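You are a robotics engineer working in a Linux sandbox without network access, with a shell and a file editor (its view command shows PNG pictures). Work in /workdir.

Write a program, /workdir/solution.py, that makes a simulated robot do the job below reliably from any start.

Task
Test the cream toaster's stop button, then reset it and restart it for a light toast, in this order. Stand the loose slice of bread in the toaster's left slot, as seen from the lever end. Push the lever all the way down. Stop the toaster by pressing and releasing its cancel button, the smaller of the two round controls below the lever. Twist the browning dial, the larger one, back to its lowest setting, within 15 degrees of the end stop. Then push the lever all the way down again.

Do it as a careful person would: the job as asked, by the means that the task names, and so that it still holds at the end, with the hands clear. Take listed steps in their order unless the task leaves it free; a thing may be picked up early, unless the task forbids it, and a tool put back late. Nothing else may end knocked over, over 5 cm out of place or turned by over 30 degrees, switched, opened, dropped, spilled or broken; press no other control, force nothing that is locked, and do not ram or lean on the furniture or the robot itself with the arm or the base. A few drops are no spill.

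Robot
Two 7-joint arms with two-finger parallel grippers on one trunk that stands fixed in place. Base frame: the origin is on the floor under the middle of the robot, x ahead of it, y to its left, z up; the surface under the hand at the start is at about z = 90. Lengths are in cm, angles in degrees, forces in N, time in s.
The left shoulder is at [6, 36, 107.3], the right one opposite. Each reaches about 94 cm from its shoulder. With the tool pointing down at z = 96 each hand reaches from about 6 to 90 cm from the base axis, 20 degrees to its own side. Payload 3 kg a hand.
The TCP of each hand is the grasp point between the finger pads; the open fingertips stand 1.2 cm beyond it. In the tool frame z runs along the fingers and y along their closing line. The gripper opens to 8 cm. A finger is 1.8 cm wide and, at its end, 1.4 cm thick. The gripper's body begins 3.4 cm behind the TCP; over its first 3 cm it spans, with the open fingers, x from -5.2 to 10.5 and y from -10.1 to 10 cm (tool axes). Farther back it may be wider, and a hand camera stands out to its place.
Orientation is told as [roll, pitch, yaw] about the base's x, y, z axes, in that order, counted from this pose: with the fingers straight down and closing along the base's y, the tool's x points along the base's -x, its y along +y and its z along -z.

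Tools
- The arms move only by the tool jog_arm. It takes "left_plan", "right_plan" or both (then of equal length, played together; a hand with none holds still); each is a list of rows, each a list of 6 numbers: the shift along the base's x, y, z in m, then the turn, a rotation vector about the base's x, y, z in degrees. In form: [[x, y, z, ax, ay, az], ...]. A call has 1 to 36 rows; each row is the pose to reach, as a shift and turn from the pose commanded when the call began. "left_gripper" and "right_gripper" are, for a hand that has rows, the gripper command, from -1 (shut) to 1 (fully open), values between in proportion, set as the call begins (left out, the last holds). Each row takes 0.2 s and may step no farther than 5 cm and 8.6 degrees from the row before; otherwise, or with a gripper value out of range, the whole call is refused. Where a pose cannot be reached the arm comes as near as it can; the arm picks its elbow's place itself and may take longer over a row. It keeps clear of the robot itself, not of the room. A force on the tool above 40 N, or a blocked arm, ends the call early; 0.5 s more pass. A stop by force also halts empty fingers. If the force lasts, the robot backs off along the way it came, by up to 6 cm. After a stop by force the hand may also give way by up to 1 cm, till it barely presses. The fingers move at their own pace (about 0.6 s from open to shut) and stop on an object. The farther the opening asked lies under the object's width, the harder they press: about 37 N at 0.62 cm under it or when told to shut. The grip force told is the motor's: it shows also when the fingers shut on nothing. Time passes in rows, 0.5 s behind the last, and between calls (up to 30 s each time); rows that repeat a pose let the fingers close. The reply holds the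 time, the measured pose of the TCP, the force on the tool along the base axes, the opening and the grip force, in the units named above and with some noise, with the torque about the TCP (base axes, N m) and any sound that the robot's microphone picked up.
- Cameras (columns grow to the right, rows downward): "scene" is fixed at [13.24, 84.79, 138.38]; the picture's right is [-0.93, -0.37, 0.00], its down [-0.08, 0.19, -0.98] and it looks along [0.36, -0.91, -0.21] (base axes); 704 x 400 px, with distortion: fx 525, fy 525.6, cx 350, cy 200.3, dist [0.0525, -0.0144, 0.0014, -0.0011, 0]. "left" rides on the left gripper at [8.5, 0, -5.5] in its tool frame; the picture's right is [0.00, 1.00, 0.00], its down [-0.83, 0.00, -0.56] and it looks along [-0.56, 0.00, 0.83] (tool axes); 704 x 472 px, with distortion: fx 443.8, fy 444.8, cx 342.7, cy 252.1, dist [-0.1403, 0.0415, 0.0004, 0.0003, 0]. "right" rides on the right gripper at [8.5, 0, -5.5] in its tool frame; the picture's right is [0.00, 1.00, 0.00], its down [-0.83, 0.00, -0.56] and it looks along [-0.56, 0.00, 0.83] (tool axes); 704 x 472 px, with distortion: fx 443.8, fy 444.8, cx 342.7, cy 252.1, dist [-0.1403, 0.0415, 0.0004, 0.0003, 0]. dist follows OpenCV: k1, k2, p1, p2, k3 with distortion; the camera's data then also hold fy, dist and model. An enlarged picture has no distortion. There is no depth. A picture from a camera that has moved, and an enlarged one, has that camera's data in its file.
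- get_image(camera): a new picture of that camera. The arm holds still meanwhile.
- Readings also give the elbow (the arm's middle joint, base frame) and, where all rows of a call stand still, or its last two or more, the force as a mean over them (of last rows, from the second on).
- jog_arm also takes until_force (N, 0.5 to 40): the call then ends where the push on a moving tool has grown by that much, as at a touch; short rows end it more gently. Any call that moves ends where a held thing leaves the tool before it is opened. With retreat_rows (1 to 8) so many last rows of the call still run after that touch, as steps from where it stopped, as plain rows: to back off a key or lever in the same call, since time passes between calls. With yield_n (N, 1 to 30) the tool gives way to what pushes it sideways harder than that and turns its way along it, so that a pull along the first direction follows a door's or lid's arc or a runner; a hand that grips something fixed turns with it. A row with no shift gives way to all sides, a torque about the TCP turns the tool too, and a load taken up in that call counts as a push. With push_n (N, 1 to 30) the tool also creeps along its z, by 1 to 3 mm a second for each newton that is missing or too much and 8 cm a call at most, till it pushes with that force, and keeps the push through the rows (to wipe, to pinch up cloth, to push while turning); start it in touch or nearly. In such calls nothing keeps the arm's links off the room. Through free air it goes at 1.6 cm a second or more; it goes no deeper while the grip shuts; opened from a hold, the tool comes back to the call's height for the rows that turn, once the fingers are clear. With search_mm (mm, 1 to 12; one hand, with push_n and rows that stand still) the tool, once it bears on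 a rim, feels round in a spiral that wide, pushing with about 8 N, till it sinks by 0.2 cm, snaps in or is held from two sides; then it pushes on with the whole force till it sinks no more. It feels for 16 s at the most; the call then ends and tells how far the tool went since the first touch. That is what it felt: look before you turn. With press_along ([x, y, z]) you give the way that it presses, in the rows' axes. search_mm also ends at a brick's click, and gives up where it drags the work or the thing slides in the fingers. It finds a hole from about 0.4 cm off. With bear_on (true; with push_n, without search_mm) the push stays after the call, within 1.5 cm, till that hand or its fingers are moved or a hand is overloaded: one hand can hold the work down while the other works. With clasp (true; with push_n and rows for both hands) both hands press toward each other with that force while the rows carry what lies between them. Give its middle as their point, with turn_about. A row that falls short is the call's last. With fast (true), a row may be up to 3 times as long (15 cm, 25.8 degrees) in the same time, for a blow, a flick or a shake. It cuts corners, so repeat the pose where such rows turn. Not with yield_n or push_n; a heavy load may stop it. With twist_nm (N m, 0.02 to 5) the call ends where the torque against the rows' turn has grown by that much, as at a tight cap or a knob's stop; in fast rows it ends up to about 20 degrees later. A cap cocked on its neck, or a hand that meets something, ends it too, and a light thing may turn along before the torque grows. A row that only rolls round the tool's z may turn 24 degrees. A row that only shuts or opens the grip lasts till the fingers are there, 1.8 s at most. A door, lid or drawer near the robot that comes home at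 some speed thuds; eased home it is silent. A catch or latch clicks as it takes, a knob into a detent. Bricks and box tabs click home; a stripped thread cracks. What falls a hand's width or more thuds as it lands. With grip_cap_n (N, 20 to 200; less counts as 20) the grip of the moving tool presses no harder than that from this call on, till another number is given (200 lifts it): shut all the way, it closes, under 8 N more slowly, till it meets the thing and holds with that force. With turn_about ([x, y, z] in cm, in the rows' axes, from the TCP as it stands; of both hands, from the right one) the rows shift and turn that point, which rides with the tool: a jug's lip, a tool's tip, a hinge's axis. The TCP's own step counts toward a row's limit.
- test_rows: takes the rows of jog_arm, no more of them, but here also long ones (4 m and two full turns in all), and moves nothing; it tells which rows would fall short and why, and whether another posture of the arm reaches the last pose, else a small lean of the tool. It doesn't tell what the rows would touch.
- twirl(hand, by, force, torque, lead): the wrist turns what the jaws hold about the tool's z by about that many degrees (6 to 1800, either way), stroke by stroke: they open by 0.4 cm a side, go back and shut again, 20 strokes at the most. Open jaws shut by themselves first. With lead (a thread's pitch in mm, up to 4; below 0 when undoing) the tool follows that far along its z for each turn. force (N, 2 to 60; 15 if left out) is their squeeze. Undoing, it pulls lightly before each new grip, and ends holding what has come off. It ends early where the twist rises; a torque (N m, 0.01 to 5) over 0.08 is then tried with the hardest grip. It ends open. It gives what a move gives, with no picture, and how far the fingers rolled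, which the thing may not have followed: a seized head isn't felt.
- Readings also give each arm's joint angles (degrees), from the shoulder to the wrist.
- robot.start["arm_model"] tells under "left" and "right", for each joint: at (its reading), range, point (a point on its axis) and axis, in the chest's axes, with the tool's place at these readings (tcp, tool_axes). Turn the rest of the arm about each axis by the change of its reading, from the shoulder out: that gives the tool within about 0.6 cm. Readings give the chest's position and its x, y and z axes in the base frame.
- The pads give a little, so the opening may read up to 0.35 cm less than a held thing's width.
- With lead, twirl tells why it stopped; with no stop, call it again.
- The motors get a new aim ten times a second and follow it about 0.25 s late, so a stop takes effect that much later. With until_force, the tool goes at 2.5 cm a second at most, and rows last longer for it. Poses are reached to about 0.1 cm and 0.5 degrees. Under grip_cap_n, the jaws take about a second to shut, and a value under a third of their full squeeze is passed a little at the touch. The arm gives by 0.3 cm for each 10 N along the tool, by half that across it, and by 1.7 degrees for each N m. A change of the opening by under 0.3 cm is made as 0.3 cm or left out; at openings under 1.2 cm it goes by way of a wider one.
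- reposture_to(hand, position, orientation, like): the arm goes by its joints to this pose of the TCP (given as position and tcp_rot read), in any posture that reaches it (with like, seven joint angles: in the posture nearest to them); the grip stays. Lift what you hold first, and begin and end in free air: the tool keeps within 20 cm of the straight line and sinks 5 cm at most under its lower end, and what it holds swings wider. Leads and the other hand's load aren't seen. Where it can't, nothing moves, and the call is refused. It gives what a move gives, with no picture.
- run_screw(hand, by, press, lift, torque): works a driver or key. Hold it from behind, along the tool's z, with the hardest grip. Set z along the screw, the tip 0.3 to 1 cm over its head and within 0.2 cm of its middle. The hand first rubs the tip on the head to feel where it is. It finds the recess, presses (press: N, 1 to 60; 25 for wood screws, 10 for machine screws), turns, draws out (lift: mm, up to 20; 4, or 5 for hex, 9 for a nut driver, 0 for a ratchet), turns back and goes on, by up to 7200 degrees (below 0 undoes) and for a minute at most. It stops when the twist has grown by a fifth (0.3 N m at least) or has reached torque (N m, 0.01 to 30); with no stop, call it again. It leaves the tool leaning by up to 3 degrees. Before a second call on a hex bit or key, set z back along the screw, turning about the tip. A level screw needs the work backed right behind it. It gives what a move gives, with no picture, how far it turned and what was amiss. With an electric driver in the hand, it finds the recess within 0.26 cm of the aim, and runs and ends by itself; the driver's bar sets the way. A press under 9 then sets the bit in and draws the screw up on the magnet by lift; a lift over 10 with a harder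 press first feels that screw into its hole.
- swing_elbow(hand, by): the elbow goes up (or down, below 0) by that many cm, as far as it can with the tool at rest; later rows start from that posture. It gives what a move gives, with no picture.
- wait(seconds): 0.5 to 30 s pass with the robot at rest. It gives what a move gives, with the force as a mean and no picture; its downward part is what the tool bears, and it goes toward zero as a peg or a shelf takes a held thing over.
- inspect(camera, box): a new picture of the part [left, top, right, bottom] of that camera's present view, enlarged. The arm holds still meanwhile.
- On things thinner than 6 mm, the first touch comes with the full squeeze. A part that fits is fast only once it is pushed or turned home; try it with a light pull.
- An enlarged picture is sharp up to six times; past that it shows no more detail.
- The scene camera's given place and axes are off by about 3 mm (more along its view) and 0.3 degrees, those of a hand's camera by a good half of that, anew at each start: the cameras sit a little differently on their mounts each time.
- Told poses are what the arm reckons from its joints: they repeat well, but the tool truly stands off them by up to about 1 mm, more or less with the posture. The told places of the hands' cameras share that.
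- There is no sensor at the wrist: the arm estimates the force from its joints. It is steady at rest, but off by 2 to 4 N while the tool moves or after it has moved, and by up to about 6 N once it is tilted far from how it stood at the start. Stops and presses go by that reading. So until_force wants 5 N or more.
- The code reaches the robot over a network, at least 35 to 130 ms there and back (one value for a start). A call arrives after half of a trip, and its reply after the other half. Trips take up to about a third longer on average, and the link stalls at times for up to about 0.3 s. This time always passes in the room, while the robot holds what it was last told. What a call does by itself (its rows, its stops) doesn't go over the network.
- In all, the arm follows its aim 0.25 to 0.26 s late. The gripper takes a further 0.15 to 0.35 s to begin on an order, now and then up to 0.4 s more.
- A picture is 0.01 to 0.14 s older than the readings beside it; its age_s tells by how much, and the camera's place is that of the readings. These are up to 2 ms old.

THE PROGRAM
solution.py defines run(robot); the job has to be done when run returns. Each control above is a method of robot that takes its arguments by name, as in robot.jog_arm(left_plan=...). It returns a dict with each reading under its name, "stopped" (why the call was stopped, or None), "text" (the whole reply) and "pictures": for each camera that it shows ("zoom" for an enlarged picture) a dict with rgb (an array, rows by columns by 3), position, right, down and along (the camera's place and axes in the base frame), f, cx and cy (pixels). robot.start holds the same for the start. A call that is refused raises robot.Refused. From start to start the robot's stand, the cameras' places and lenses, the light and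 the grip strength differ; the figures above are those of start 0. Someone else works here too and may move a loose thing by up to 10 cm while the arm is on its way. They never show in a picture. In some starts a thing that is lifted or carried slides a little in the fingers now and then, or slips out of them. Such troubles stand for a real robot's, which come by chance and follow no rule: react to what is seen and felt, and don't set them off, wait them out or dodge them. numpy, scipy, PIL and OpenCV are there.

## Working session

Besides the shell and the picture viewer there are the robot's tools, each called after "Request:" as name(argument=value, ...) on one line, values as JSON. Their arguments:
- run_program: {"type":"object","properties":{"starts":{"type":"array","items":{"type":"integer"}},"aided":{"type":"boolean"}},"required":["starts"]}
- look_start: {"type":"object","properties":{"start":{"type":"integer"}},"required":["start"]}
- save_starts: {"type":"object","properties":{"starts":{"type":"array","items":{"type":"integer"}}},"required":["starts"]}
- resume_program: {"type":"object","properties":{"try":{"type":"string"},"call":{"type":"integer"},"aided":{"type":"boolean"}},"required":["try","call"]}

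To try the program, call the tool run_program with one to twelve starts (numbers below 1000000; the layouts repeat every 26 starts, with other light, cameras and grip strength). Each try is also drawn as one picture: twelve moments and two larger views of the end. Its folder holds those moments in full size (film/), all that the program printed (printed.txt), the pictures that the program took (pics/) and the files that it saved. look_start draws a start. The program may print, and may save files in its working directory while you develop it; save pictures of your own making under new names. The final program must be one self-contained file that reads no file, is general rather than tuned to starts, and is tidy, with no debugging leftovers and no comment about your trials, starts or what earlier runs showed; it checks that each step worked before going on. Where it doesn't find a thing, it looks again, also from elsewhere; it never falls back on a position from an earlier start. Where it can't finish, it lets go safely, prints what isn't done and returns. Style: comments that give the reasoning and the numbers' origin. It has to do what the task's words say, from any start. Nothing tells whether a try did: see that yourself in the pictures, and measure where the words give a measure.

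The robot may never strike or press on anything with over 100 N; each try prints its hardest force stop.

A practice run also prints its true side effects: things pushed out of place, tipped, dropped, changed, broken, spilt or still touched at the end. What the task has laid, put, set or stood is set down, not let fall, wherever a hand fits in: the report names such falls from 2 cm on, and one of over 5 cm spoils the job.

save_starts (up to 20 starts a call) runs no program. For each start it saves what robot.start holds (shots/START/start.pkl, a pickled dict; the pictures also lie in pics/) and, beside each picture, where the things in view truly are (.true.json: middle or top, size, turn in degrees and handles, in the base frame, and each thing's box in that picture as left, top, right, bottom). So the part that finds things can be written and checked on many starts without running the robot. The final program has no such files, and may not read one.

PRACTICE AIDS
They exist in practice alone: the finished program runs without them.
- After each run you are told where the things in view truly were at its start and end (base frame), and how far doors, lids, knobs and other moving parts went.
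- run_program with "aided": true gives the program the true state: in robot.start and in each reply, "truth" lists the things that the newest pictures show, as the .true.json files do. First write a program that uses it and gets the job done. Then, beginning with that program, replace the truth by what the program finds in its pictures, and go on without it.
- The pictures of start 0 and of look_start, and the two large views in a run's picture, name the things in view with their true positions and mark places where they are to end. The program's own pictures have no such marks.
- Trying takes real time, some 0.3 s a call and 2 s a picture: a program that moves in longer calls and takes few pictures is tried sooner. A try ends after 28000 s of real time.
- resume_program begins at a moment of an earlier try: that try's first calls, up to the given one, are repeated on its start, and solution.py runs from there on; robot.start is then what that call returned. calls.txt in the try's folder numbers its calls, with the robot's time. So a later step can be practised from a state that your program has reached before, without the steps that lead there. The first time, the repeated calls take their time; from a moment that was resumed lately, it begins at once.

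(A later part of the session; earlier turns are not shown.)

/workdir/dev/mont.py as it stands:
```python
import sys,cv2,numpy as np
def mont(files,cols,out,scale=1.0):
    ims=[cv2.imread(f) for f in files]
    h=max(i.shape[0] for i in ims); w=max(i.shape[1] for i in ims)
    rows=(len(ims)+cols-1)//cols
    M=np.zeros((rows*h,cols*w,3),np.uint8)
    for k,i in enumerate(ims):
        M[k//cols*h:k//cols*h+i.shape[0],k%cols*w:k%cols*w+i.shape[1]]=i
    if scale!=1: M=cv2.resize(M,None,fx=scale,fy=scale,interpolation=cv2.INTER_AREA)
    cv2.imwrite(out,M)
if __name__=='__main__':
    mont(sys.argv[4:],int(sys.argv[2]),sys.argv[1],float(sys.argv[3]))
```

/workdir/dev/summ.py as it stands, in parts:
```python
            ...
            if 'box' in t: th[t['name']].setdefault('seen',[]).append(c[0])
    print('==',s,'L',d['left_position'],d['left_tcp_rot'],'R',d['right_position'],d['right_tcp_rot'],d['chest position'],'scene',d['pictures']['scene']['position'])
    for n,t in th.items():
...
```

View /workdir/dev/m1.png

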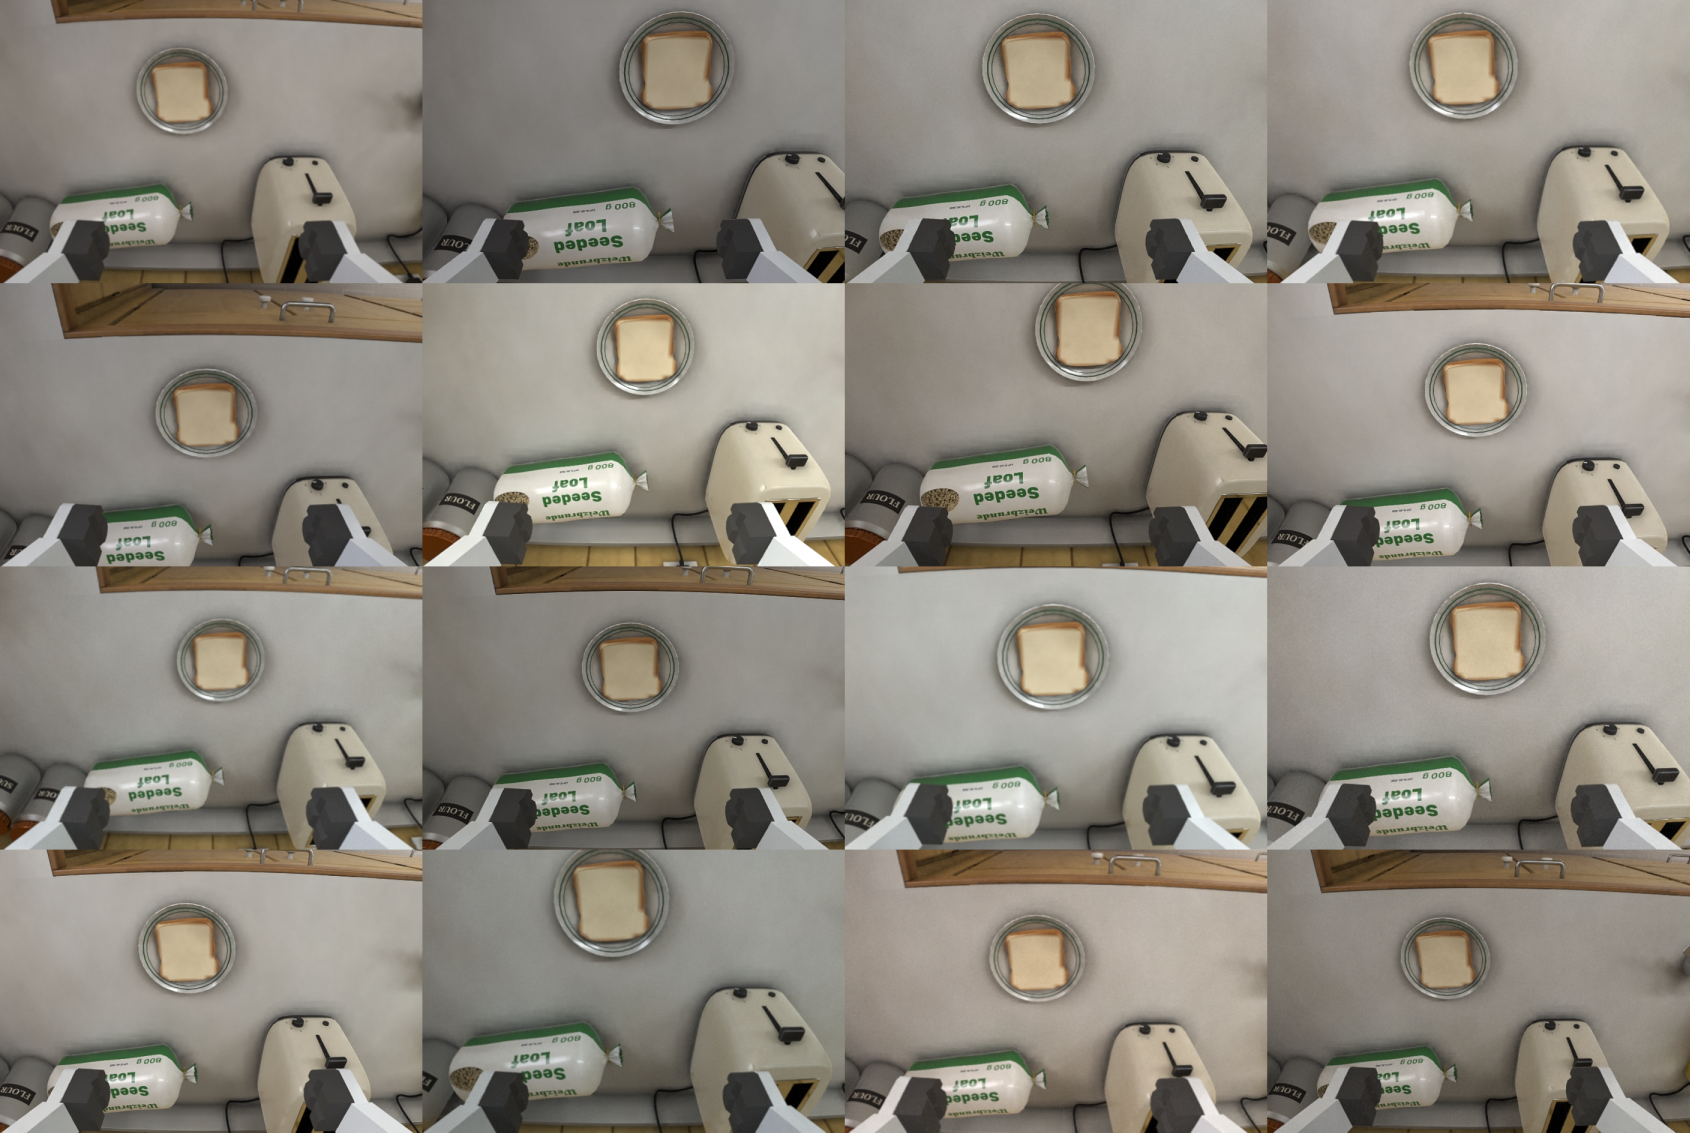

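View /workdir/dev/m2.png

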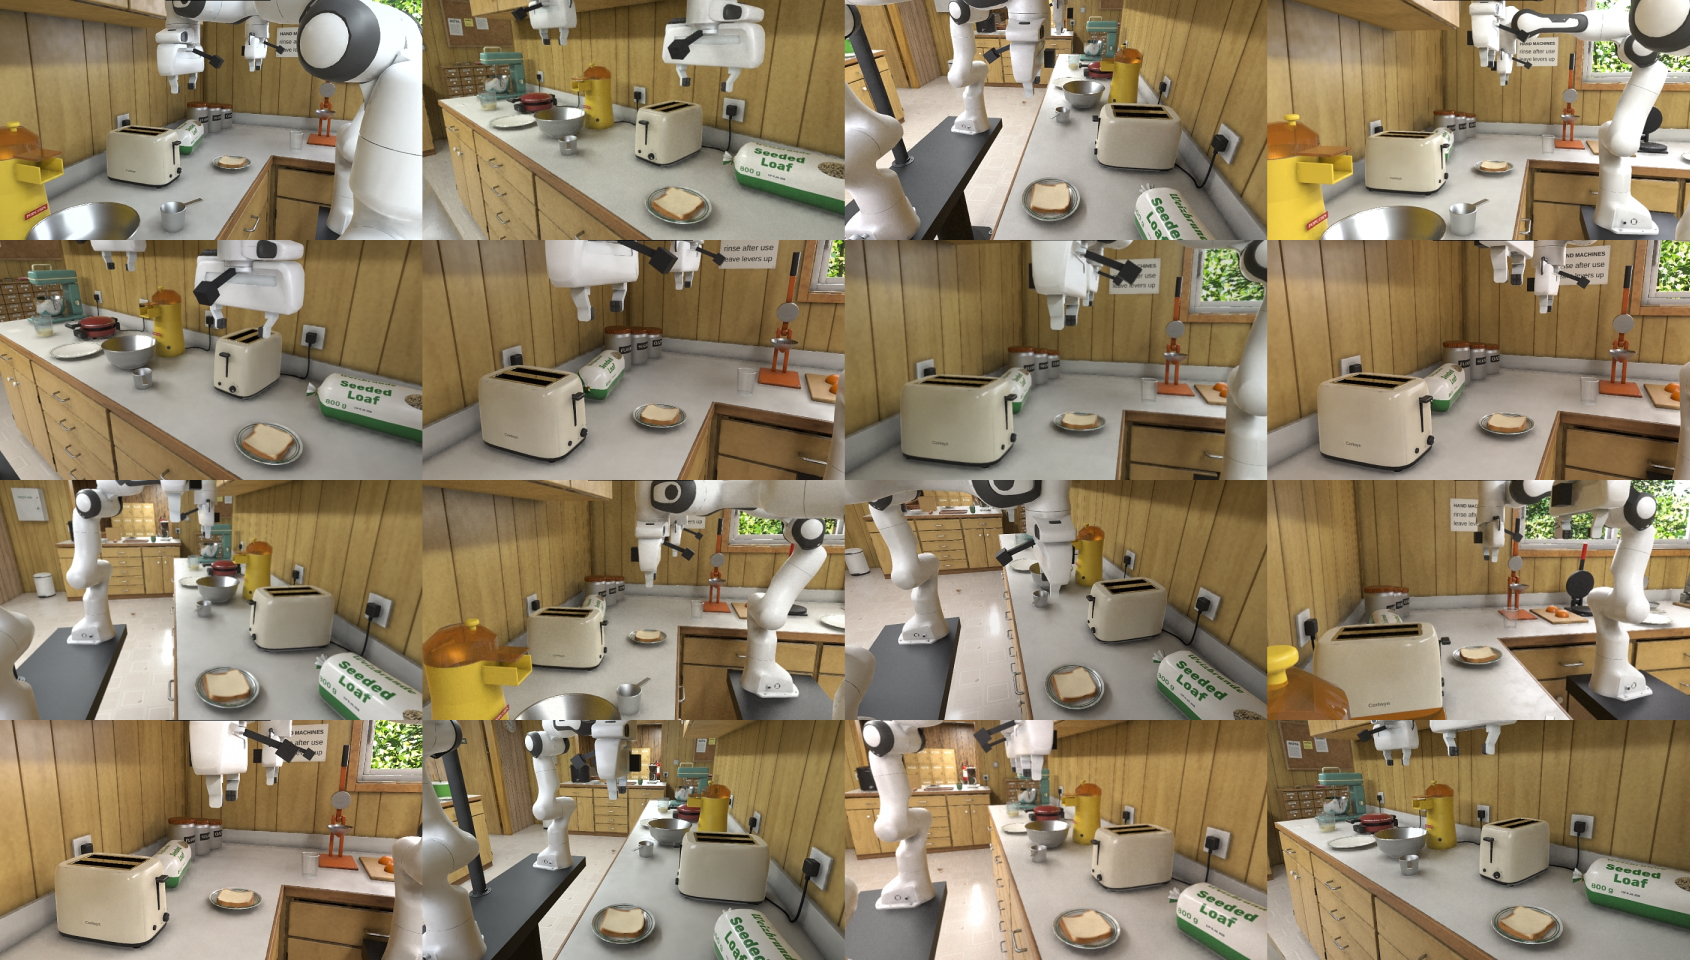

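```bash
cd /workdir; grep -h -o '{"name": "toaster", [^}]*}' shots/*/pics/*.true.json | sort | uniq | head; grep -l '"name": "toaster",' shots/*/pics/*.true.json | head -3
python3 - <<'E'
import cv2,json
out=[]
for s,c in [(1,'scene'),(4,'scene'),(6,'scene'),(11,'scene'),(13,'scene'),(10,'scene'),(3,'right'),(13,'right')]:
    im=cv2.imread(f'shots/{s}/pics/000_{c}.png')
    t=[t for t in json.load(open(f'shots/{s}/pics/000_{c}.true.json'))['things'] if t['name']=='pie plate'][0]
    l,tp,r,b=t['box']; cx,cy=(l+r)/2,(tp+b)/2; w=(r-l)*1.15
    sub=cv2.getRectSubPix(im,(int(w),int(w)),(cx,cy))
    out.append(cv2.resize(sub,(440,440),interpolation=cv2.INTER_CUBIC))
import numpy as np
cv2.imwrite('dev/m1.png',np.vstack([np.hstack(out[:4]),np.hstack(out[4:])]))
E
```

```text
{"name": "toaster", "centre": [81.2, -15.0, 99.5], "size": [17.0, 27.0, 19.0], "yaw": -90.0, "tilt": 0, "foot_top_z": [90.0, 109.0], "box": [421, 260, 622, 507]}
{"name": "toaster", "centre": [81.2, -15.0, 99.5], "size": [17.0, 27.0, 19.0], "yaw": -90.0, "tilt": 0, "foot_top_z": [90.0, 109.0], "box": [48, 190, 286, 492]}
{"name": "toaster", "centre": [81.2, -15.0, 99.5], "size": [17.0, 27.0, 19.0], "yaw": -90.0, "tilt": 0, "foot_top_z": [90.0, 109.0], "box": [87, 221, 295, 390]}
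{"name": "toaster", "centre": [86.2, -10.0, 99.5], "size": [17.0, 27.0, 19.0], "yaw": -90.0, "tilt": 0, "foot_top_z": [90.0, 109.0], "box": [419, 185, 569, 298]}
{"name": "toaster", "centre": [86.2, -10.0, 99.5], "size": [17.0, 27.0, 19.0], "yaw": -90.0, "tilt": 0, "foot_top_z": [90.0, 109.0], "box": [456, 225, 660, 466]}
{"name": "toaster", "centre": [86.2, -10.0, 99.5], "size": [17.0, 27.0, 19.0], "yaw": -90.0, "tilt": 0, "foot_top_z": [90.0, 109.0], "box": [69, 239, 289, 518]}
{"name": "toaster", "centre": [86.2, -5.0, 99.5], "size": [17.0, 27.0, 19.0], "yaw": -90.0, "tilt": 0, "foot_top_z": [90.0, 109.0], "box": [-22, 186, 237, 484]}
{"name": "toaster", "centre": [86.2, -5.0, 99.5], "size": [17.0, 27.0, 19.0], "yaw": -90.0, "tilt": 0, "foot_top_z": [90.0, 109.0], "box": [-39, 180, 213, 493]}
{"name": "toaster", "centre": [86.2, -5.0, 99.5], "size": [17.0, 27.0, 19.0], "yaw": -90.0, "tilt": 0, "foot_top_z": [90.0, 109.0], "box": [107, 212, 290, 369]}
{"name": "toaster", "centre": [86.2, -5.0, 99.5], "size": [17.0, 27.0, 19.0], "yaw": -90.0, "tilt": 0, "foot_top_z": [90.0, 109.0], "box": [407, 163, 544, 275]}
shots/20/pics/000_left.true.json
shots/20/pics/000_right.true.json
shots/20/pics/000_scene.true.json
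```

View /workdir/dev/m1.png

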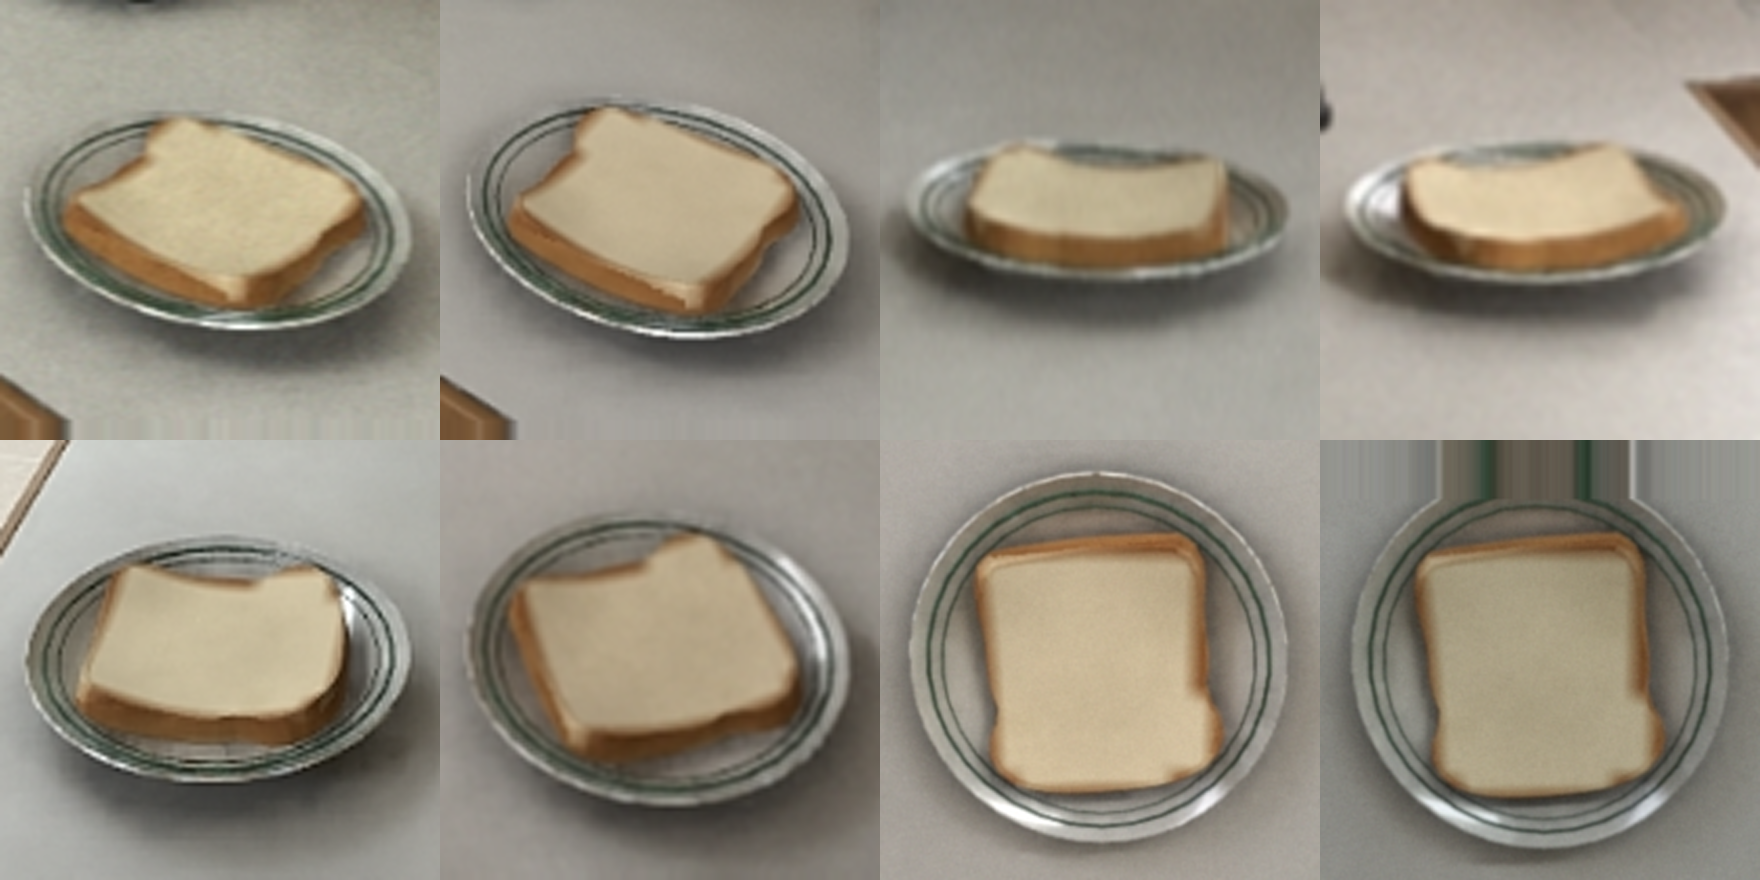

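```bash
cd /workdir; cat > dev/lib.py <<'E'
import numpy as np, cv2, pickle, time
from scipy.spatial.transform import Rotation as Rot
np.set_printoptions(precision=2, suppress=True, linewidth=160)
R0 = np.diag([-1.0, 1.0, -1.0])
def unit(v):
    v=np.asarray(v,float); return v/np.linalg.norm(v)
def rot(axis,deg): return Rot.from_rotvec(unit(axis)*np.radians(deg)).as_matrix()
def rpy2R(rpy): return Rot.from_euler('xyz',rpy,degrees=True).as_matrix()@R0
def R2rpy(R): return Rot.from_matrix(R@R0).as_euler('xyz',degrees=True)
def frame(z,y):
    z=unit(z); y=np.asarray(y,float); y=unit(y-z*(y@z)); return np.column_stack([np.cross(y,z),y,z])
CAM_P=np.array([8.5,0,-5.5]); CAM_A=unit([-0.5619,0,0.8272])
def look_pose(cam,target,right):
    a=unit(np.asarray(target,float)-cam); r=np.asarray(right,float); r=unit(r-a*(r@a)); d=np.cross(a,r)
    Ct=np.column_stack([[0,1,0],np.cross(CAM_A,[0,1,0]),CAM_A]); R=np.column_stack([r,d,a])@Ct.T
    return np.asarray(cam,float)-R@CAM_P,R
class Bot:
    def __init__(s,robot):
        s.r=robot; s.last=dict(robot.start); s.n=0
    def upd(s,rep):
        s.last.update({k:v for k,v in rep.items()}); s.rep=rep; return rep
    def pose(s,h): return np.array(s.last[h+'_position'],float),rpy2R(s.last[h+'_tcp_rot'])
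    def rows(s,h,ways,step=4.0,ang=7.0,hold=0):
        p0,Q0=s.pose(h); p,Q=p0,Q0; out=[]
        for (p1,Q1) in ways:
            p1=np.asarray(p1,float); Q1=Q if Q1 is None else Q1
            rv=Rot.from_matrix(Q1@Q.T).as_rotvec()
            n=max(1,int(np.ceil(max(np.linalg.norm(p1-p)/step,np.degrees(np.linalg.norm(rv))/ang))))
            for i in range(1,n+1):
                out.append((p+(p1-p)*i/n,Rot.from_rotvec(rv*i/n).as_matrix()@Q))
            p,Q=p1,Q1
        return out+[out[-1]]*hold
    def rel(s,h,poses):
        p0,Q0=s.pose(h)
        return [[float(v) for v in list((p-p0)/100)+list(Rot.from_matrix(Q@Q0.T).as_rotvec(degrees=True))] for p,Q in poses]
    def path(s,h,ways,step=4.0,ang=7.0,hold=0,gap=None,tag='',**kw):
        poses=s.rows(h,ways,step,ang,hold)
        while poses:
            a=dict(kw); a[h+'_plan']=s.rel(h,poses[:36]); poses=poses[36:]
            if gap is not None: a[h+'_gripper']=float(np.clip(gap/4-1,-1,1))
            rep=s.upd(s.r.jog_arm(**a))
            if rep['stopped']: break
        s.say(h,tag); return rep
    def move(s,h,p,Q=None,**kw): return s.path(h,[(p,Q)],**kw)
    def grip(s,h,gap,n=3,tag='grip',**kw):
        rep=s.upd(s.r.jog_arm(**{h+'_plan':[[0]*6]*n,h+'_gripper':float(np.clip(gap/4-1,-1,1))},**kw)); s.say(h,tag); return rep
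    def repo(s,h,p,Q,like=None,tag='repo'):
        kw={} if like is None else {'like':[float(v) for v in like]}
        rep=s.upd(s.r.reposture_to(hand=h,position=[float(v) for v in p],orientation=[float(v) for v in R2rpy(Q)],**kw)); s.say(h,tag); return rep
    def say(s,h,tag=''):
        L=s.last; extra=[l for l in s.rep['text'].split('\n') if not l.startswith(('left_','right_','chest','clock'))]
        print(f"[{tag}] t={L['clock']:.1f} {h[0]} p={L[h+'_position']} r={L[h+'_tcp_rot']} F={L[h+'_contact_force']} gap={L[h+'_finger_gap']} gf={L[h+'_grip_force']} q={np.round(L[h+'_joint angles']).astype(int).tolist()}",s.rep['stopped'] or '',' | '.join(extra)[:300])
    def pic(s,cam,name=None,box=None):
        rep=s.r.get_image(camera=cam) if box is None else s.r.inspect(camera=cam,box=[int(v) for v in box])
        s.upd(rep); P=rep['pictures'][cam if box is None else 'zoom']
        if name:
            pickle.dump({'pic':P,'read':{k:v for k,v in rep.items() if k!='pictures'}},open(name+'.pkl','wb'))
        return P
    def zoom(s,cam,pt,half,name=None,P=None):
        P=P or s.r.start['pictures'].get(cam) or s.pic(cam)
        u,v=project(P,pt); r=half*P['f']/((np.asarray(pt)-P['position'])@P['along']); h,w=P['rgb'].shape[:2]
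        return s.pic(cam,name,[max(0,u-r*1.4),max(0,v-r),min(w,u+r*1.4),min(h,v+r)])
def Kd(P): return np.array([[P['f'],0,P['cx']],[0,P.get('fy',P['f']),P['cy']],[0,0,1.]]),np.array(P.get('dist',np.zeros(5)),float)
def axes(P): return np.array([P['right'],P['down'],P['along']],float)
def project(P,X):
    X=np.asarray(X,float); K,d=Kd(P); c=(X.reshape(-1,3)-P['position'])@axes(P).T
    return cv2.projectPoints(c,np.zeros(3),np.zeros(3),K,d)[0].reshape(X.shape[:-1]+(2,))
def rays(P,uv):
    uv=np.asarray(uv,float); K,d=Kd(P)
    n=cv2.undistortPointsIter(uv.reshape(-1,1,2),K,d,None,None,(3,30,1e-6)).reshape(-1,2)
    return (np.column_stack([n,np.ones(len(n))])@axes(P)).reshape(uv.shape[:-1]+(3,))
def hit(P,uv,pt,nrm=(0,0,1)):
    r=rays(P,uv); nrm=np.asarray(nrm,float); o=np.asarray(P['position'])
    return o+r*(((np.asarray(pt)-o)@nrm)/(r@nrm))[...,None]
def truth(rep,name):
    t=rep.get('truth')
    if isinstance(t,dict): t=t.get('things',t)
    for x in t or []:
        if x['name']==name: return x
E
cat > dev/mk.sh <<'E'
#!/bin/bash
cat /workdir/dev/lib.py /workdir/dev/$1 > /workdir/solution.py
E
chmod +x dev/mk.sh
cat > dev/e1.py <<'E'
def run(robot):
    import os; print(os.getcwd(), os.listdir('.'), os.path.exists('/workdir/dev/lib.py'))
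    b=Bot(robot); print(robot.start.get('truth'))
    # start 1: toaster front x=72.8,y=-5 ; plate 58,-30
    b.move('left',[40,25,132])
    b.move('right',*look_pose([58,-30,115],[58,-30,91],[0,1,0]),tag='plate'); b.pic('right','plate_top')
    print(b.rep['text'])
    b.move('right',*look_pose([40,-30,110],[58,-30,91],[0,1,0]),tag='plate2'); b.pic('right','plate_obl')
    b.zoom('scene',b.pose('right')[0]+[-5,0,5],16,'hand1')
    b.move('right',[52,-15,128],R0)
    b.move('right',*look_pose([66,-5,135],[80,-5,109],[0,1,0]),tag='top'); b.pic('right','top1')
    b.move('right',*look_pose([45,-5,120],[72,-5,100],[0,1,0]),tag='front'); b.pic('right','front1')
    b.zoom('scene',b.pose('right')[0]+[-8,0,0],16,'hand2')
    b.zoom('scene',[72.8,-5,99],11,'tfront')
    P=b.pic('right')
    b.zoom('right',[72.8,-5,94],4,'ctl',P=P)
E
dev/mk.sh e1.py
```

```text
(no output)
```

Request:
run_program(starts=[1], aided=true)

```text
start 1: the program ran to its end; ended at 12 s after 15 calls; force stops 0; side effects: toaster lever was not taken as far as it goes; picture: runs/003_start1/film.png
truly, at the start (base frame, cm): slice of bread middle [57.9, -30.0, 91.7]; toaster lever middle [83.1, -5.0, 102.6], slid to -0.0 (shut 0.0, open 7.6); toaster cancel button middle [72.5, -2.0, 93.8], slid to -0.0 (shut 0.0, open 0.2); toaster browning dial middle [72.2, -8.0, 93.8], turned to 100.0 degrees (shut 0.0, open 250.0); pie plate middle [58.0, -30.0, 91.2], turned -90.0 degrees; kernel cup middle [56.4, 20.2, 93.0], turned -120.0 degrees; bag of bread middle [87.7, -45.2, 96.3], turned -80.0 degrees
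truly, at the end (base frame, cm): slice of bread middle [57.9, -30.0, 91.7]; toaster lever middle [83.1, -5.0, 102.6], slid to -0.0 (shut 0.0, open 7.6); toaster cancel button middle [72.5, -2.0, 93.8], slid to -0.0 (shut 0.0, open 0.2); toaster browning dial middle [72.2, -8.0, 93.8], turned to 100.0 degrees (shut 0.0, open 250.0); toaster middle [86.2, -5.0, 99.5], turned -90.0 degrees; pie plate middle [58.0, -30.0, 91.2], turned -90.0 degrees; kernel cup middle [56.4, 20.2, 93.0], turned -120.0 degrees; pan cupboard drawer middle [64.4, -10.2, 74.7], slid to 0.0 (shut 0.0, open 37.4)
truly, parts that move: toaster lever slides from 0 (shut) to 76 (open) mm: -0 at the start, -0 to -0 on the way, -0 at the end; toaster cancel button slides from 0 (shut) to 2 (open) mm: -0 at the start, -0 to -0 on the way, -0 at the end; toaster browning dial turns from 0 (shut) to 250 (open) degrees: 100 at the start, 100 to 100 on the way, 100 at the end; pan cupboard drawer slides from 0 (shut) to 374 (open) mm: 0 at the start, 0 to 0 on the way, 0 at the end
orkdir/runs/003_start1 ['.link', 'solution.py', 'printed.txt', 'pics'] True
[{'name': 'slice of bread', 'centre': [57.9, -30.0, 91.7], 'corners': [[62.8, -34.6, 92.1], [61.8, -24.5, 92.0], [52.3, -26.2, 92.0], [53.0, -34.8, 92.0]], 'top_z': 92.9}, {'name': 'toaster lever', 'centre': [83.1, -5.0, 102.6], 'handles': [[71.2, -5.0, 106.3]], 'moves': 'slides', 'axis': [0.0, 0.0, -1.0], 'now': -0.0, 'shut_open': [0.0, 7.6]}, {'name': 'toaster cancel button', 'centre': [72.5, -2.0, 93.8], 'handles': [[72.4, -2.0, 93.8]], 'moves': 'slides', 'axis': [1.0, 0.0, 0.0], 'now': -0.0, 'shut_open': [0.0, 0.2]}, {'name': 'toaster browning dial', 'centre': [72.2, -8.0, 93.8], 'handles': [[72.1, -8.0, 93.8]], 'moves': 'turns', 'axis': [1.0, 0.0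, 0.0], 'pivot': [72.8, -8.0, 93.8], 'now': 100.0, 'shut_open': [0.0, 250.0]}, {'name': 'pie plate', 'centre': [58.0, -30.0, 91.2], 'size': [17.0, 16.2, 2.4], 'yaw': -90.0, 'tilt': 0, 'foot_top_z': [90.0, 92.4]}, {'name': 'kernel cup', 'centre': [56.4, 20.2, 93.0], 'size': [13.6, 6.8, 6.0], 'yaw': -120.0, 'tilt': 0, 'foot_top_z': [90.0, 96.0]}, {'name': 'bag of bread', 'centre': [87.7, -45.2, 96.3], 'size': [32.7, 12.0, 12.6], 'yaw': -80.0, 'tilt': 3, 'foot_top_z': [89.7, 102.9]}]
[] t=1.6 l p=[40.05, 25.03, 131.91] r=[-0.1, 0.0, 0.0] F=[0.4, 0.1, -0.9] gap=8.02 gf=0.0 q=[22, -32, -3, 113, -1, 99, 19]  left joints allow a turn about the tool's z of: [310.0, -110.0]
[plate] t=3.3 r p=[61.85, -29.96, 105.75] r=[-0.2, 34.3, -0.2] F=[-0.2, 1.6, -0.1] gap=8.02 gf=0.0 q=[3, 27, 2, 82, 2, 106, 6]  right joints allow a turn about the tool's z of: [120.0, -260.0]
taken
[plate2] t=5.3 r p=[49.31, -30.05, 105.83] r=[0.2, -9.6, -0.2] F=[0.9, 0.4, 0.0] gap=8.02 gf=0.0 q=[4, -23, 4, 147, 0, 46, 8]  right joints allow a turn about the tool's z of: [150.0, -260.0]
[] t=7.3 r p=[51.93, -14.95, 128.12] r=[-0.4, 0.2, 0.5] F=[-0.4, 0.1, 0.6] gap=8.02 gf=0.0 q=[10, -8, 14, 97, 2, 92, 23]  right joints allow a turn about the tool's z of: [90.0, -230.0]
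[top] t=9.2 r p=[65.84, -8.69, 128.35] r=[0.2, 3.9, 0.0] F=[1.1, -1.0, 1.6] gap=8.02 gf=0.1 q=[19, 40, 14, 26, -8, 118, 27]  right hand out of reach, approached as far as the arm can: row 5 (row 5: the arm is stretched; short by 2.1 cm and 0.0 degrees) | right joints allow a turn about the tool's z of: [90.0, -240.0]
[front] t=12.1 r p=[54.87, -4.98, 117.65] r=[0.0, -19.5, 0.2] F=[0.0, -0.9, 0.8] gap=8.02 gf=0.1 q=[17, -7, 18, 115, -11, 55, 39]  right joints allow a turn about the tool's z of: [80.0, -250.0]
```

```bash
cd /workdir; ls runs/003_start1 runs/003_start1/pics; cat runs/003_start1/calls.txt | cut -c1-200; python3 dev/mont.py dev/m1.png 3 0.9 runs/003_start1/pics/00[1-9]*.png runs/003_start1/pics/01*.png 2>&1 | tail -1
```

```text
runs/003_start1:
calls.txt
ctl.pkl
film
film.png
front1.pkl
hand1.pkl
hand2.pkl
pics
plate_obl.pkl
plate_top.pkl
printed.txt
solution.py
tfront.pkl
top1.pkl

runs/003_start1/pics:
000_left.json
000_left.png
000_right.json
000_right.png
000_scene.json
000_scene.png
003_right.json
003_right.png
006_right.json
006_right.png
007_zoom.json
007_zoom.png
010_right.json
010_right.png
013_right.json
013_right.png
014_zoom.json
014_zoom.png
015_zoom.json
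015_zoom.png
016_right.json
016_right.png
017_zoom.json
017_zoom.png
1 1.6 s jog_arm
2 3.3 s jog_arm
3 3.3 s get_image
4 5.3 s jog_arm
5 5.3 s get_image
6 5.4 s inspect
7 7.3 s jog_arm
8 9.2 s jog_arm
9 9.3 s get_image
10 12.1 s jog_arm
11 12.2 s get_image
12 12.2 s inspect
13 12.2 s inspect
14 12.3 s get_image
15 12.3 s inspect
```

```bash
cd /workdir; P=runs/003_start1/pics; python3 dev/mont.py dev/m1.png 2 1 $P/003_right.png $P/006_right.png $P/010_right.png $P/013_right.png;  python3 dev/mont.py dev/m2.png 2 1 $P/007_zoom.png $P/014_zoom.png $P/015_zoom.png $P/017_zoom.png; cat $P/017_zoom.json
```

```text
{"position": [45.06, -4.99, 120.05], "right": [-0.0043, 1.0, 0.0006], "down": [0.5919, 0.002, 0.8061], "along": [0.806, 0.0038, -0.5919], "f": 2215.3, "cx": 363.2, "cy": 508.9, "age_s": 0.035}
```

View /workdir/dev/m1.png

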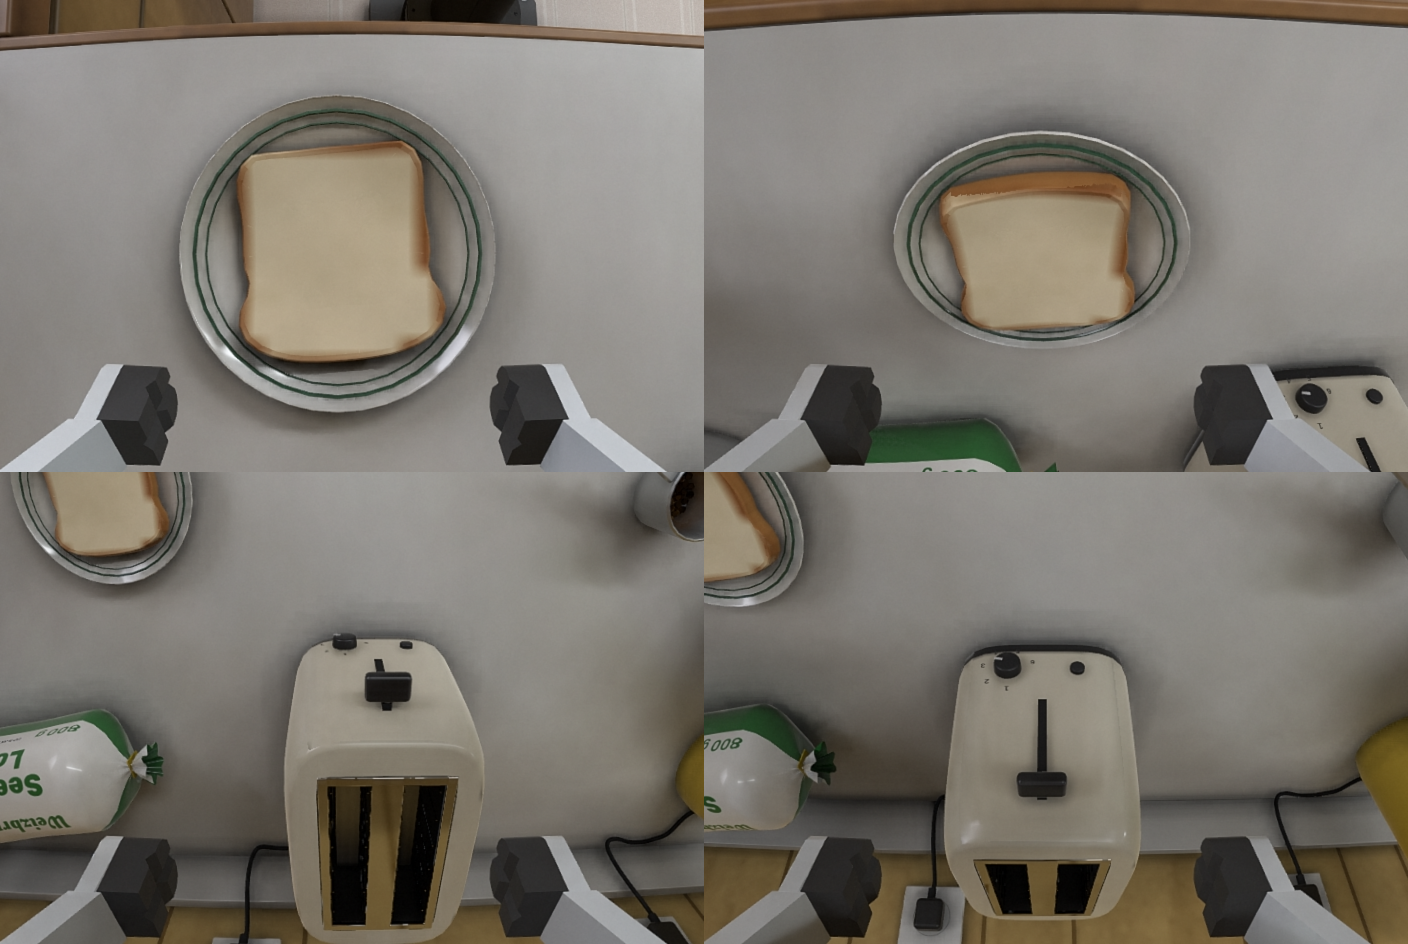

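View /workdir/dev/m2.png

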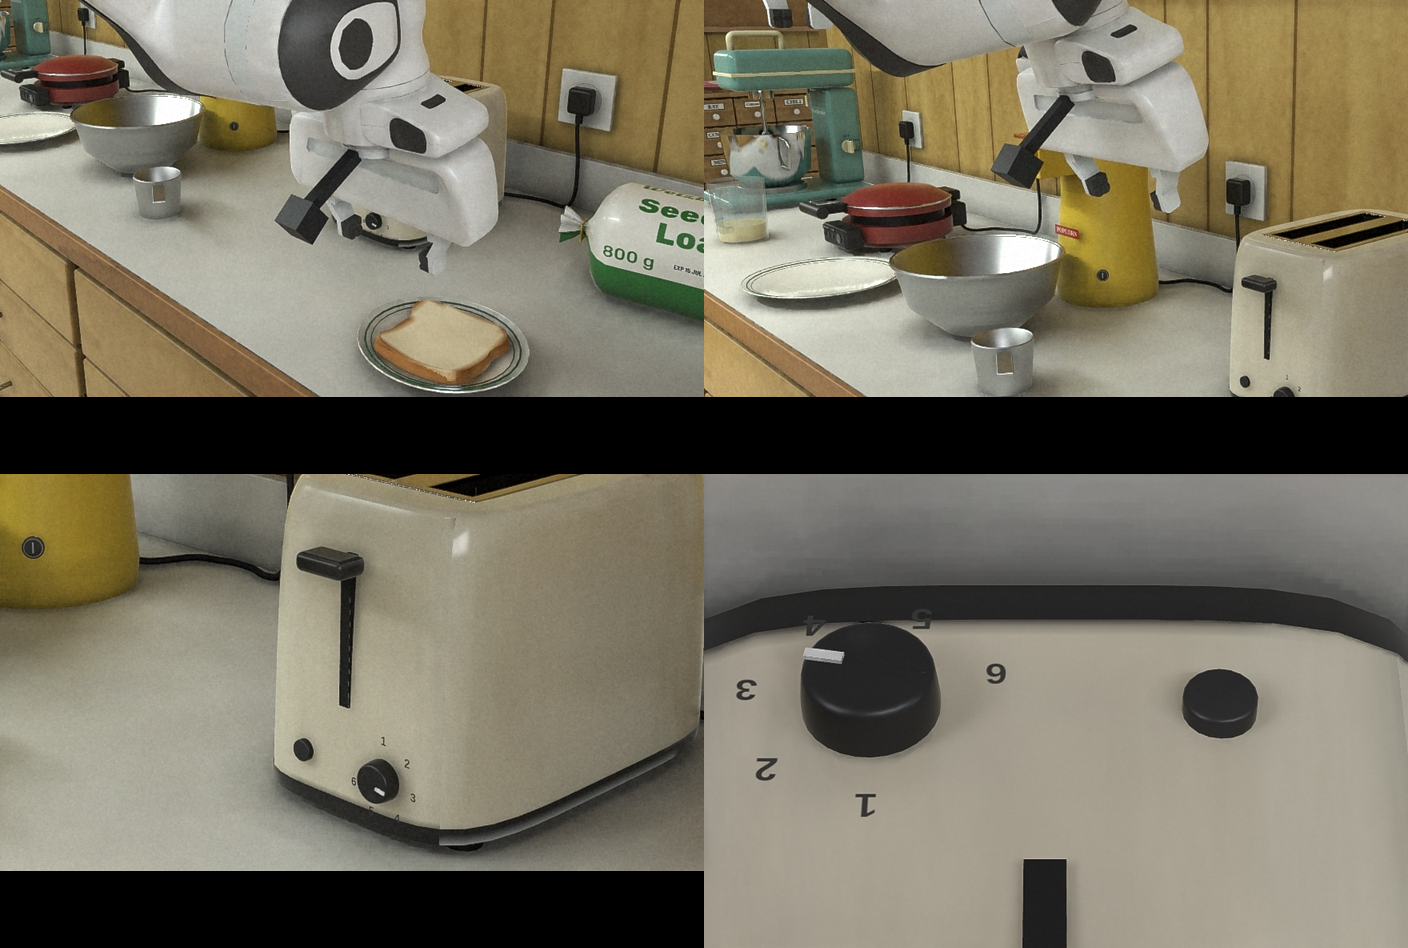

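```bash
cd /workdir; cat > dev/tools.py <<'E'
import sys; sys.path.insert(0,'/workdir/dev')
from lib import *
import json,glob
def L(run,name): return pickle.load(open(glob.glob(f'/workdir/runs/{run}*')[0]+f'/{name}.pkl','rb'))['pic']
def LP(path):
    P=json.load(open(path.replace('.png','.json')))
    P={k:(np.array(v,float) if isinstance(v,list) else v) for k,v in P.items()}
    P['rgb']=cv2.imread(path)[:,:,::-1].copy(); return P
def ortho(P,o,u,v,nu,nv,res):
    a,b=np.meshgrid(np.arange(nu)*res,np.arange(nv)*res)
    X=np.asarray(o,float)+a[...,None]*np.asarray(u,float)+b[...,None]*np.asarray(v,float)
    uv=project(P,X).astype(np.float32)
    return cv2.remap(P['rgb'],uv[...,0],uv[...,1],cv2.INTER_CUBIC)
def grid(im,px,lab0,lab1):
    im=im.copy()
    for i in range(0,im.shape[1],px):
        im[:,i]=im[:,i]*0.7+np.array([0,0,255])*0.3
        if (i//px)%2==0: cv2.putText(im,str(lab0(i//px)),(i,10),0,0.35,(255,0,0))
    for i in range(0,im.shape[0],px):
        im[i]=im[i]*0.7+np.array([0,0,255])*0.3
        if (i//px)%2==0: cv2.putText(im,str(lab1(i//px)),(0,i),0,0.35,(255,0,0))
    return im
def save(n,im): cv2.imwrite('/workdir/dev/'+n+'.png',np.ascontiguousarray(im[:,:,::-1]))
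E
python3 - <<'E'
import sys; sys.path.insert(0,'/workdir/dev')
from tools import *
a=grid(ortho(L('003','top1'),[100,6,109],[0,-1,0],[-1,0,0],550,800,0.04),25,lambda i:6-i,lambda i:100-i)
b=grid(ortho(L('003','front1'),[72.8,6,116],[0,-1,0],[0,0,-1],550,800,0.04),25,lambda i:6-i,lambda i:116-i)
c=grid(ortho(L('003','plate_top'),[70,-19,92.4],[0,-1,0],[-1,0,0],550,800,0.04),25,lambda i:-19-i,lambda i:70-i)
save('m1',np.hstack([a,b,c]))
print(hit(L('003','plate_top'),[[350,35],[350,22]],[0,0,90]),hit(L('003','plate_obl'),[[350,14],[350,2]],[0,0,90]))
E
```

```text
[[ 45.25 -29.53  90.  ]
 [ 44.43 -29.53  90.  ]] [[ 45.21 -29.63  90.  ]
 [ 44.73 -29.63  90.  ]]
```

View /workdir/dev/m1.png

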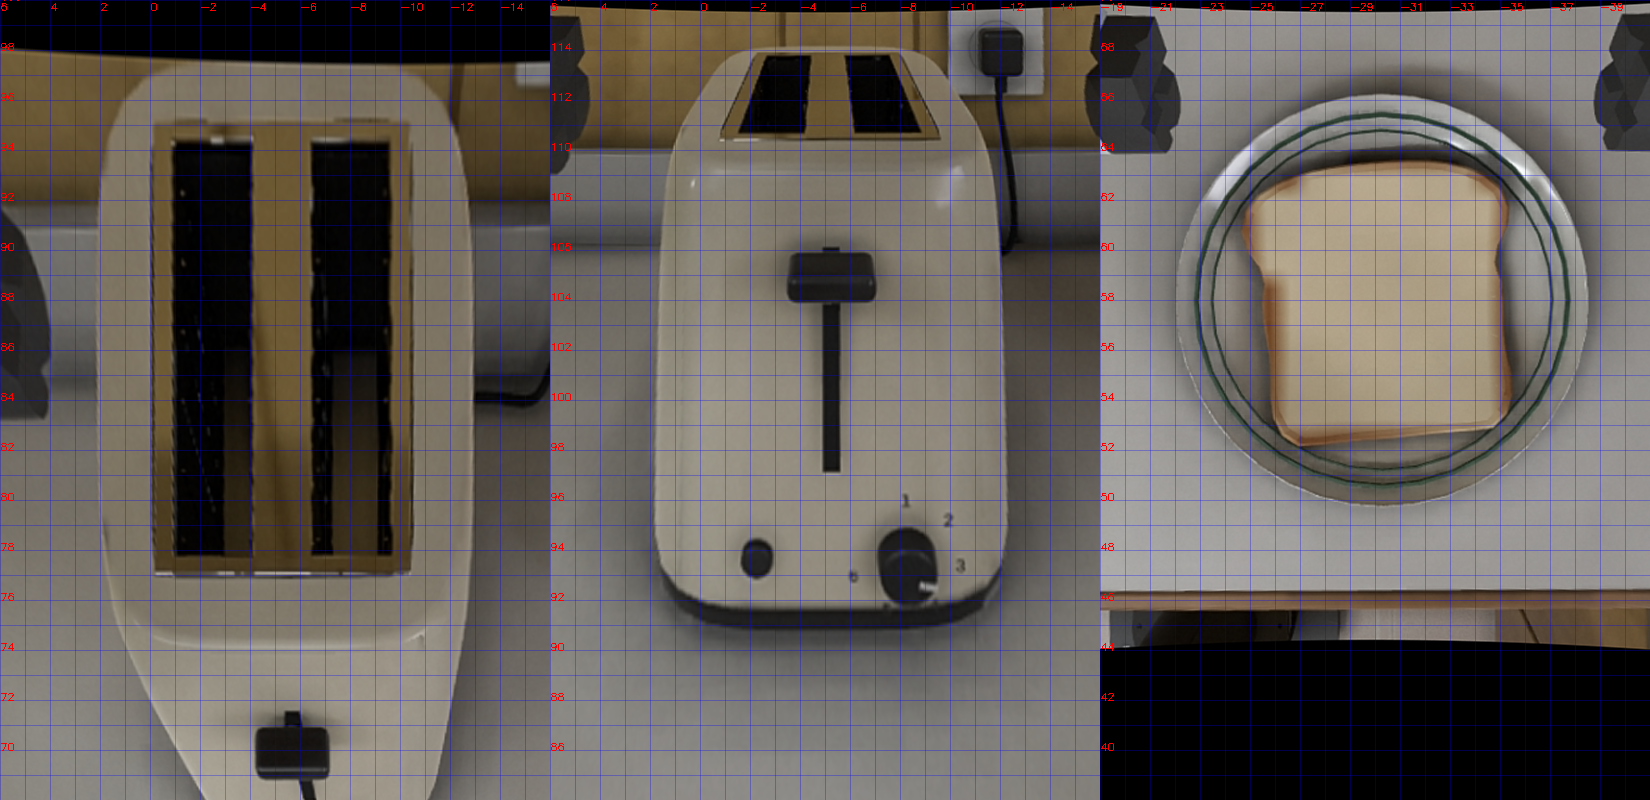

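```bash
cd /workdir; cat >> dev/lib.py <<'E'
from scipy.optimize import least_squares
class Kin:
    def __init__(s,start,h):
        m=start['arm_model'][h]; s.at=np.array(m['at']); s.rng=np.array(m['range']); s.pt=np.array(m['point'])+[0,0,107.3]
        s.ax=np.array([unit(a) for a in m['axis']]); s.tcp=np.array(m['tcp'])+[0,0,107.3]; s.Q=np.array(m['tool_axes']).T
        u,_,vt=np.linalg.svd(s.Q); s.Q=u@vt
    def fk(s,q):
        R=np.eye(3); t=np.zeros(3); pts=[]; axs=[]
        for i in range(7):
            pts.append(R@s.pt[i]+t); axs.append(R@s.ax[i])
            Ri=rot(s.ax[i],q[i]-s.at[i]); t=t+R@(s.pt[i]-Ri@s.pt[i]); R=R@Ri
        return R@s.tcp+t,R@s.Q,np.array(pts),np.array(axs)
    def ik(s,p,Q,q0,it=150):
        q=np.array(q0,float); mid=s.rng.mean(1); half=(s.rng[:,1]-s.rng[:,0])/2
        for k in range(it):
            P,R,pts,axs=s.fk(q); e=np.r_[(p-P)/30,Rot.from_matrix(Q@R.T).as_rotvec()]
            J=np.vstack([np.cross(axs,P-pts).T/30,axs.T]); Ji=J.T@np.linalg.inv(J@J.T+1e-3*np.eye(6))
            dq=Ji@e-(np.eye(7)-Ji@J)@(((q-mid)/half)**5)*(0.2 if k<it-30 else 0)
            dq*=min(1,0.15/np.abs(dq).max()) if np.abs(dq).max()>0 else 1
            q=np.clip(q+np.degrees(dq),s.rng[:,0]+1,s.rng[:,1]-1)
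        P,R,pts,_=s.fk(q)
        return q,np.linalg.norm(P-p)+np.degrees(Rot.from_matrix(Q@R.T).magnitude())/5,pts
E
cat > dev/e2.py <<'E'
def run(robot):
    b=Bot(robot)
    # left camera looks along -y at the right hand
    p,Q=look_pose([50,12,118],[50,-15,113],[1,0,0]); 
    p,Q=look_pose([50,12,121],[50,-15,113],[-1,0,0])
    if Q[2,2]>0: p,Q=look_pose([50,12,121],[50,-15,113],[1,0,0])
    b.move('left',[48,14,128]); b.move('left',p,Q,tag='left')
    b.move('right',[50,-22,112],R0,tag='r')
    P=b.pic('left','side_x'); b.zoom('left',[47,-22,117],9,'side_xz',P=P)
    b.zoom('left',[50,-17,113],3.3,'side_xzz',P=P)
    b.move('right',[50,-18,112],rot([0,0,1],90)@R0,tag='r')
    P=b.pic('left','side_y'); b.zoom('left',[50,-18,117],9,'side_yz',P=P)
    b.zoom('left',[54,-18,113],3.0,'side_yzz',P=P)
E
dev/mk.sh e2.py; python3 - <<'E'
import sys; sys.path.insert(0,'/workdir/dev')
from tools import *
for r in ([1,0,0],[-1,0,0]):
    p,Q=look_pose([50,12,121],[50,-15,113],r); print(p,Q[:,2],R2rpy(Q))
E
```

```text
[ 50.     1.94 122.13] [ 0.   -0.63 -0.77] [  0.   -39.31 -90.  ]
[ 50.     4.18 114.57] [ 0.   -0.95  0.3 ] [180.    72.32 -90.  ]
```

```bash
cd /workdir; cat > dev/e2.py <<'E'
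def run(robot):
    b=Bot(robot)
    p,Q=look_pose([50,16,122],[50,-15,114],[1,0,0]); 
    b.move('left',[48,16,130]); b.move('left',p,Q,tag='left')
    b.move('right',[50,-22,112],R0,tag='r')
    P=b.pic('left','side_x'); b.zoom('left',[47,-22,117],9,'side_xz',P=P)
    b.zoom('left',[50,-17,113],3.3,'side_xzz',P=P)
    b.move('right',[50,-18,112],rot([0,0,1],90)@R0,tag='r')
    P=b.pic('left','side_y'); b.zoom('left',[50,-18,117],9,'side_yz',P=P)
    b.zoom('left',[54,-18,113],3.0,'side_yzz',P=P)
E
dev/mk.sh e2.py
```

```text
(no output)
```

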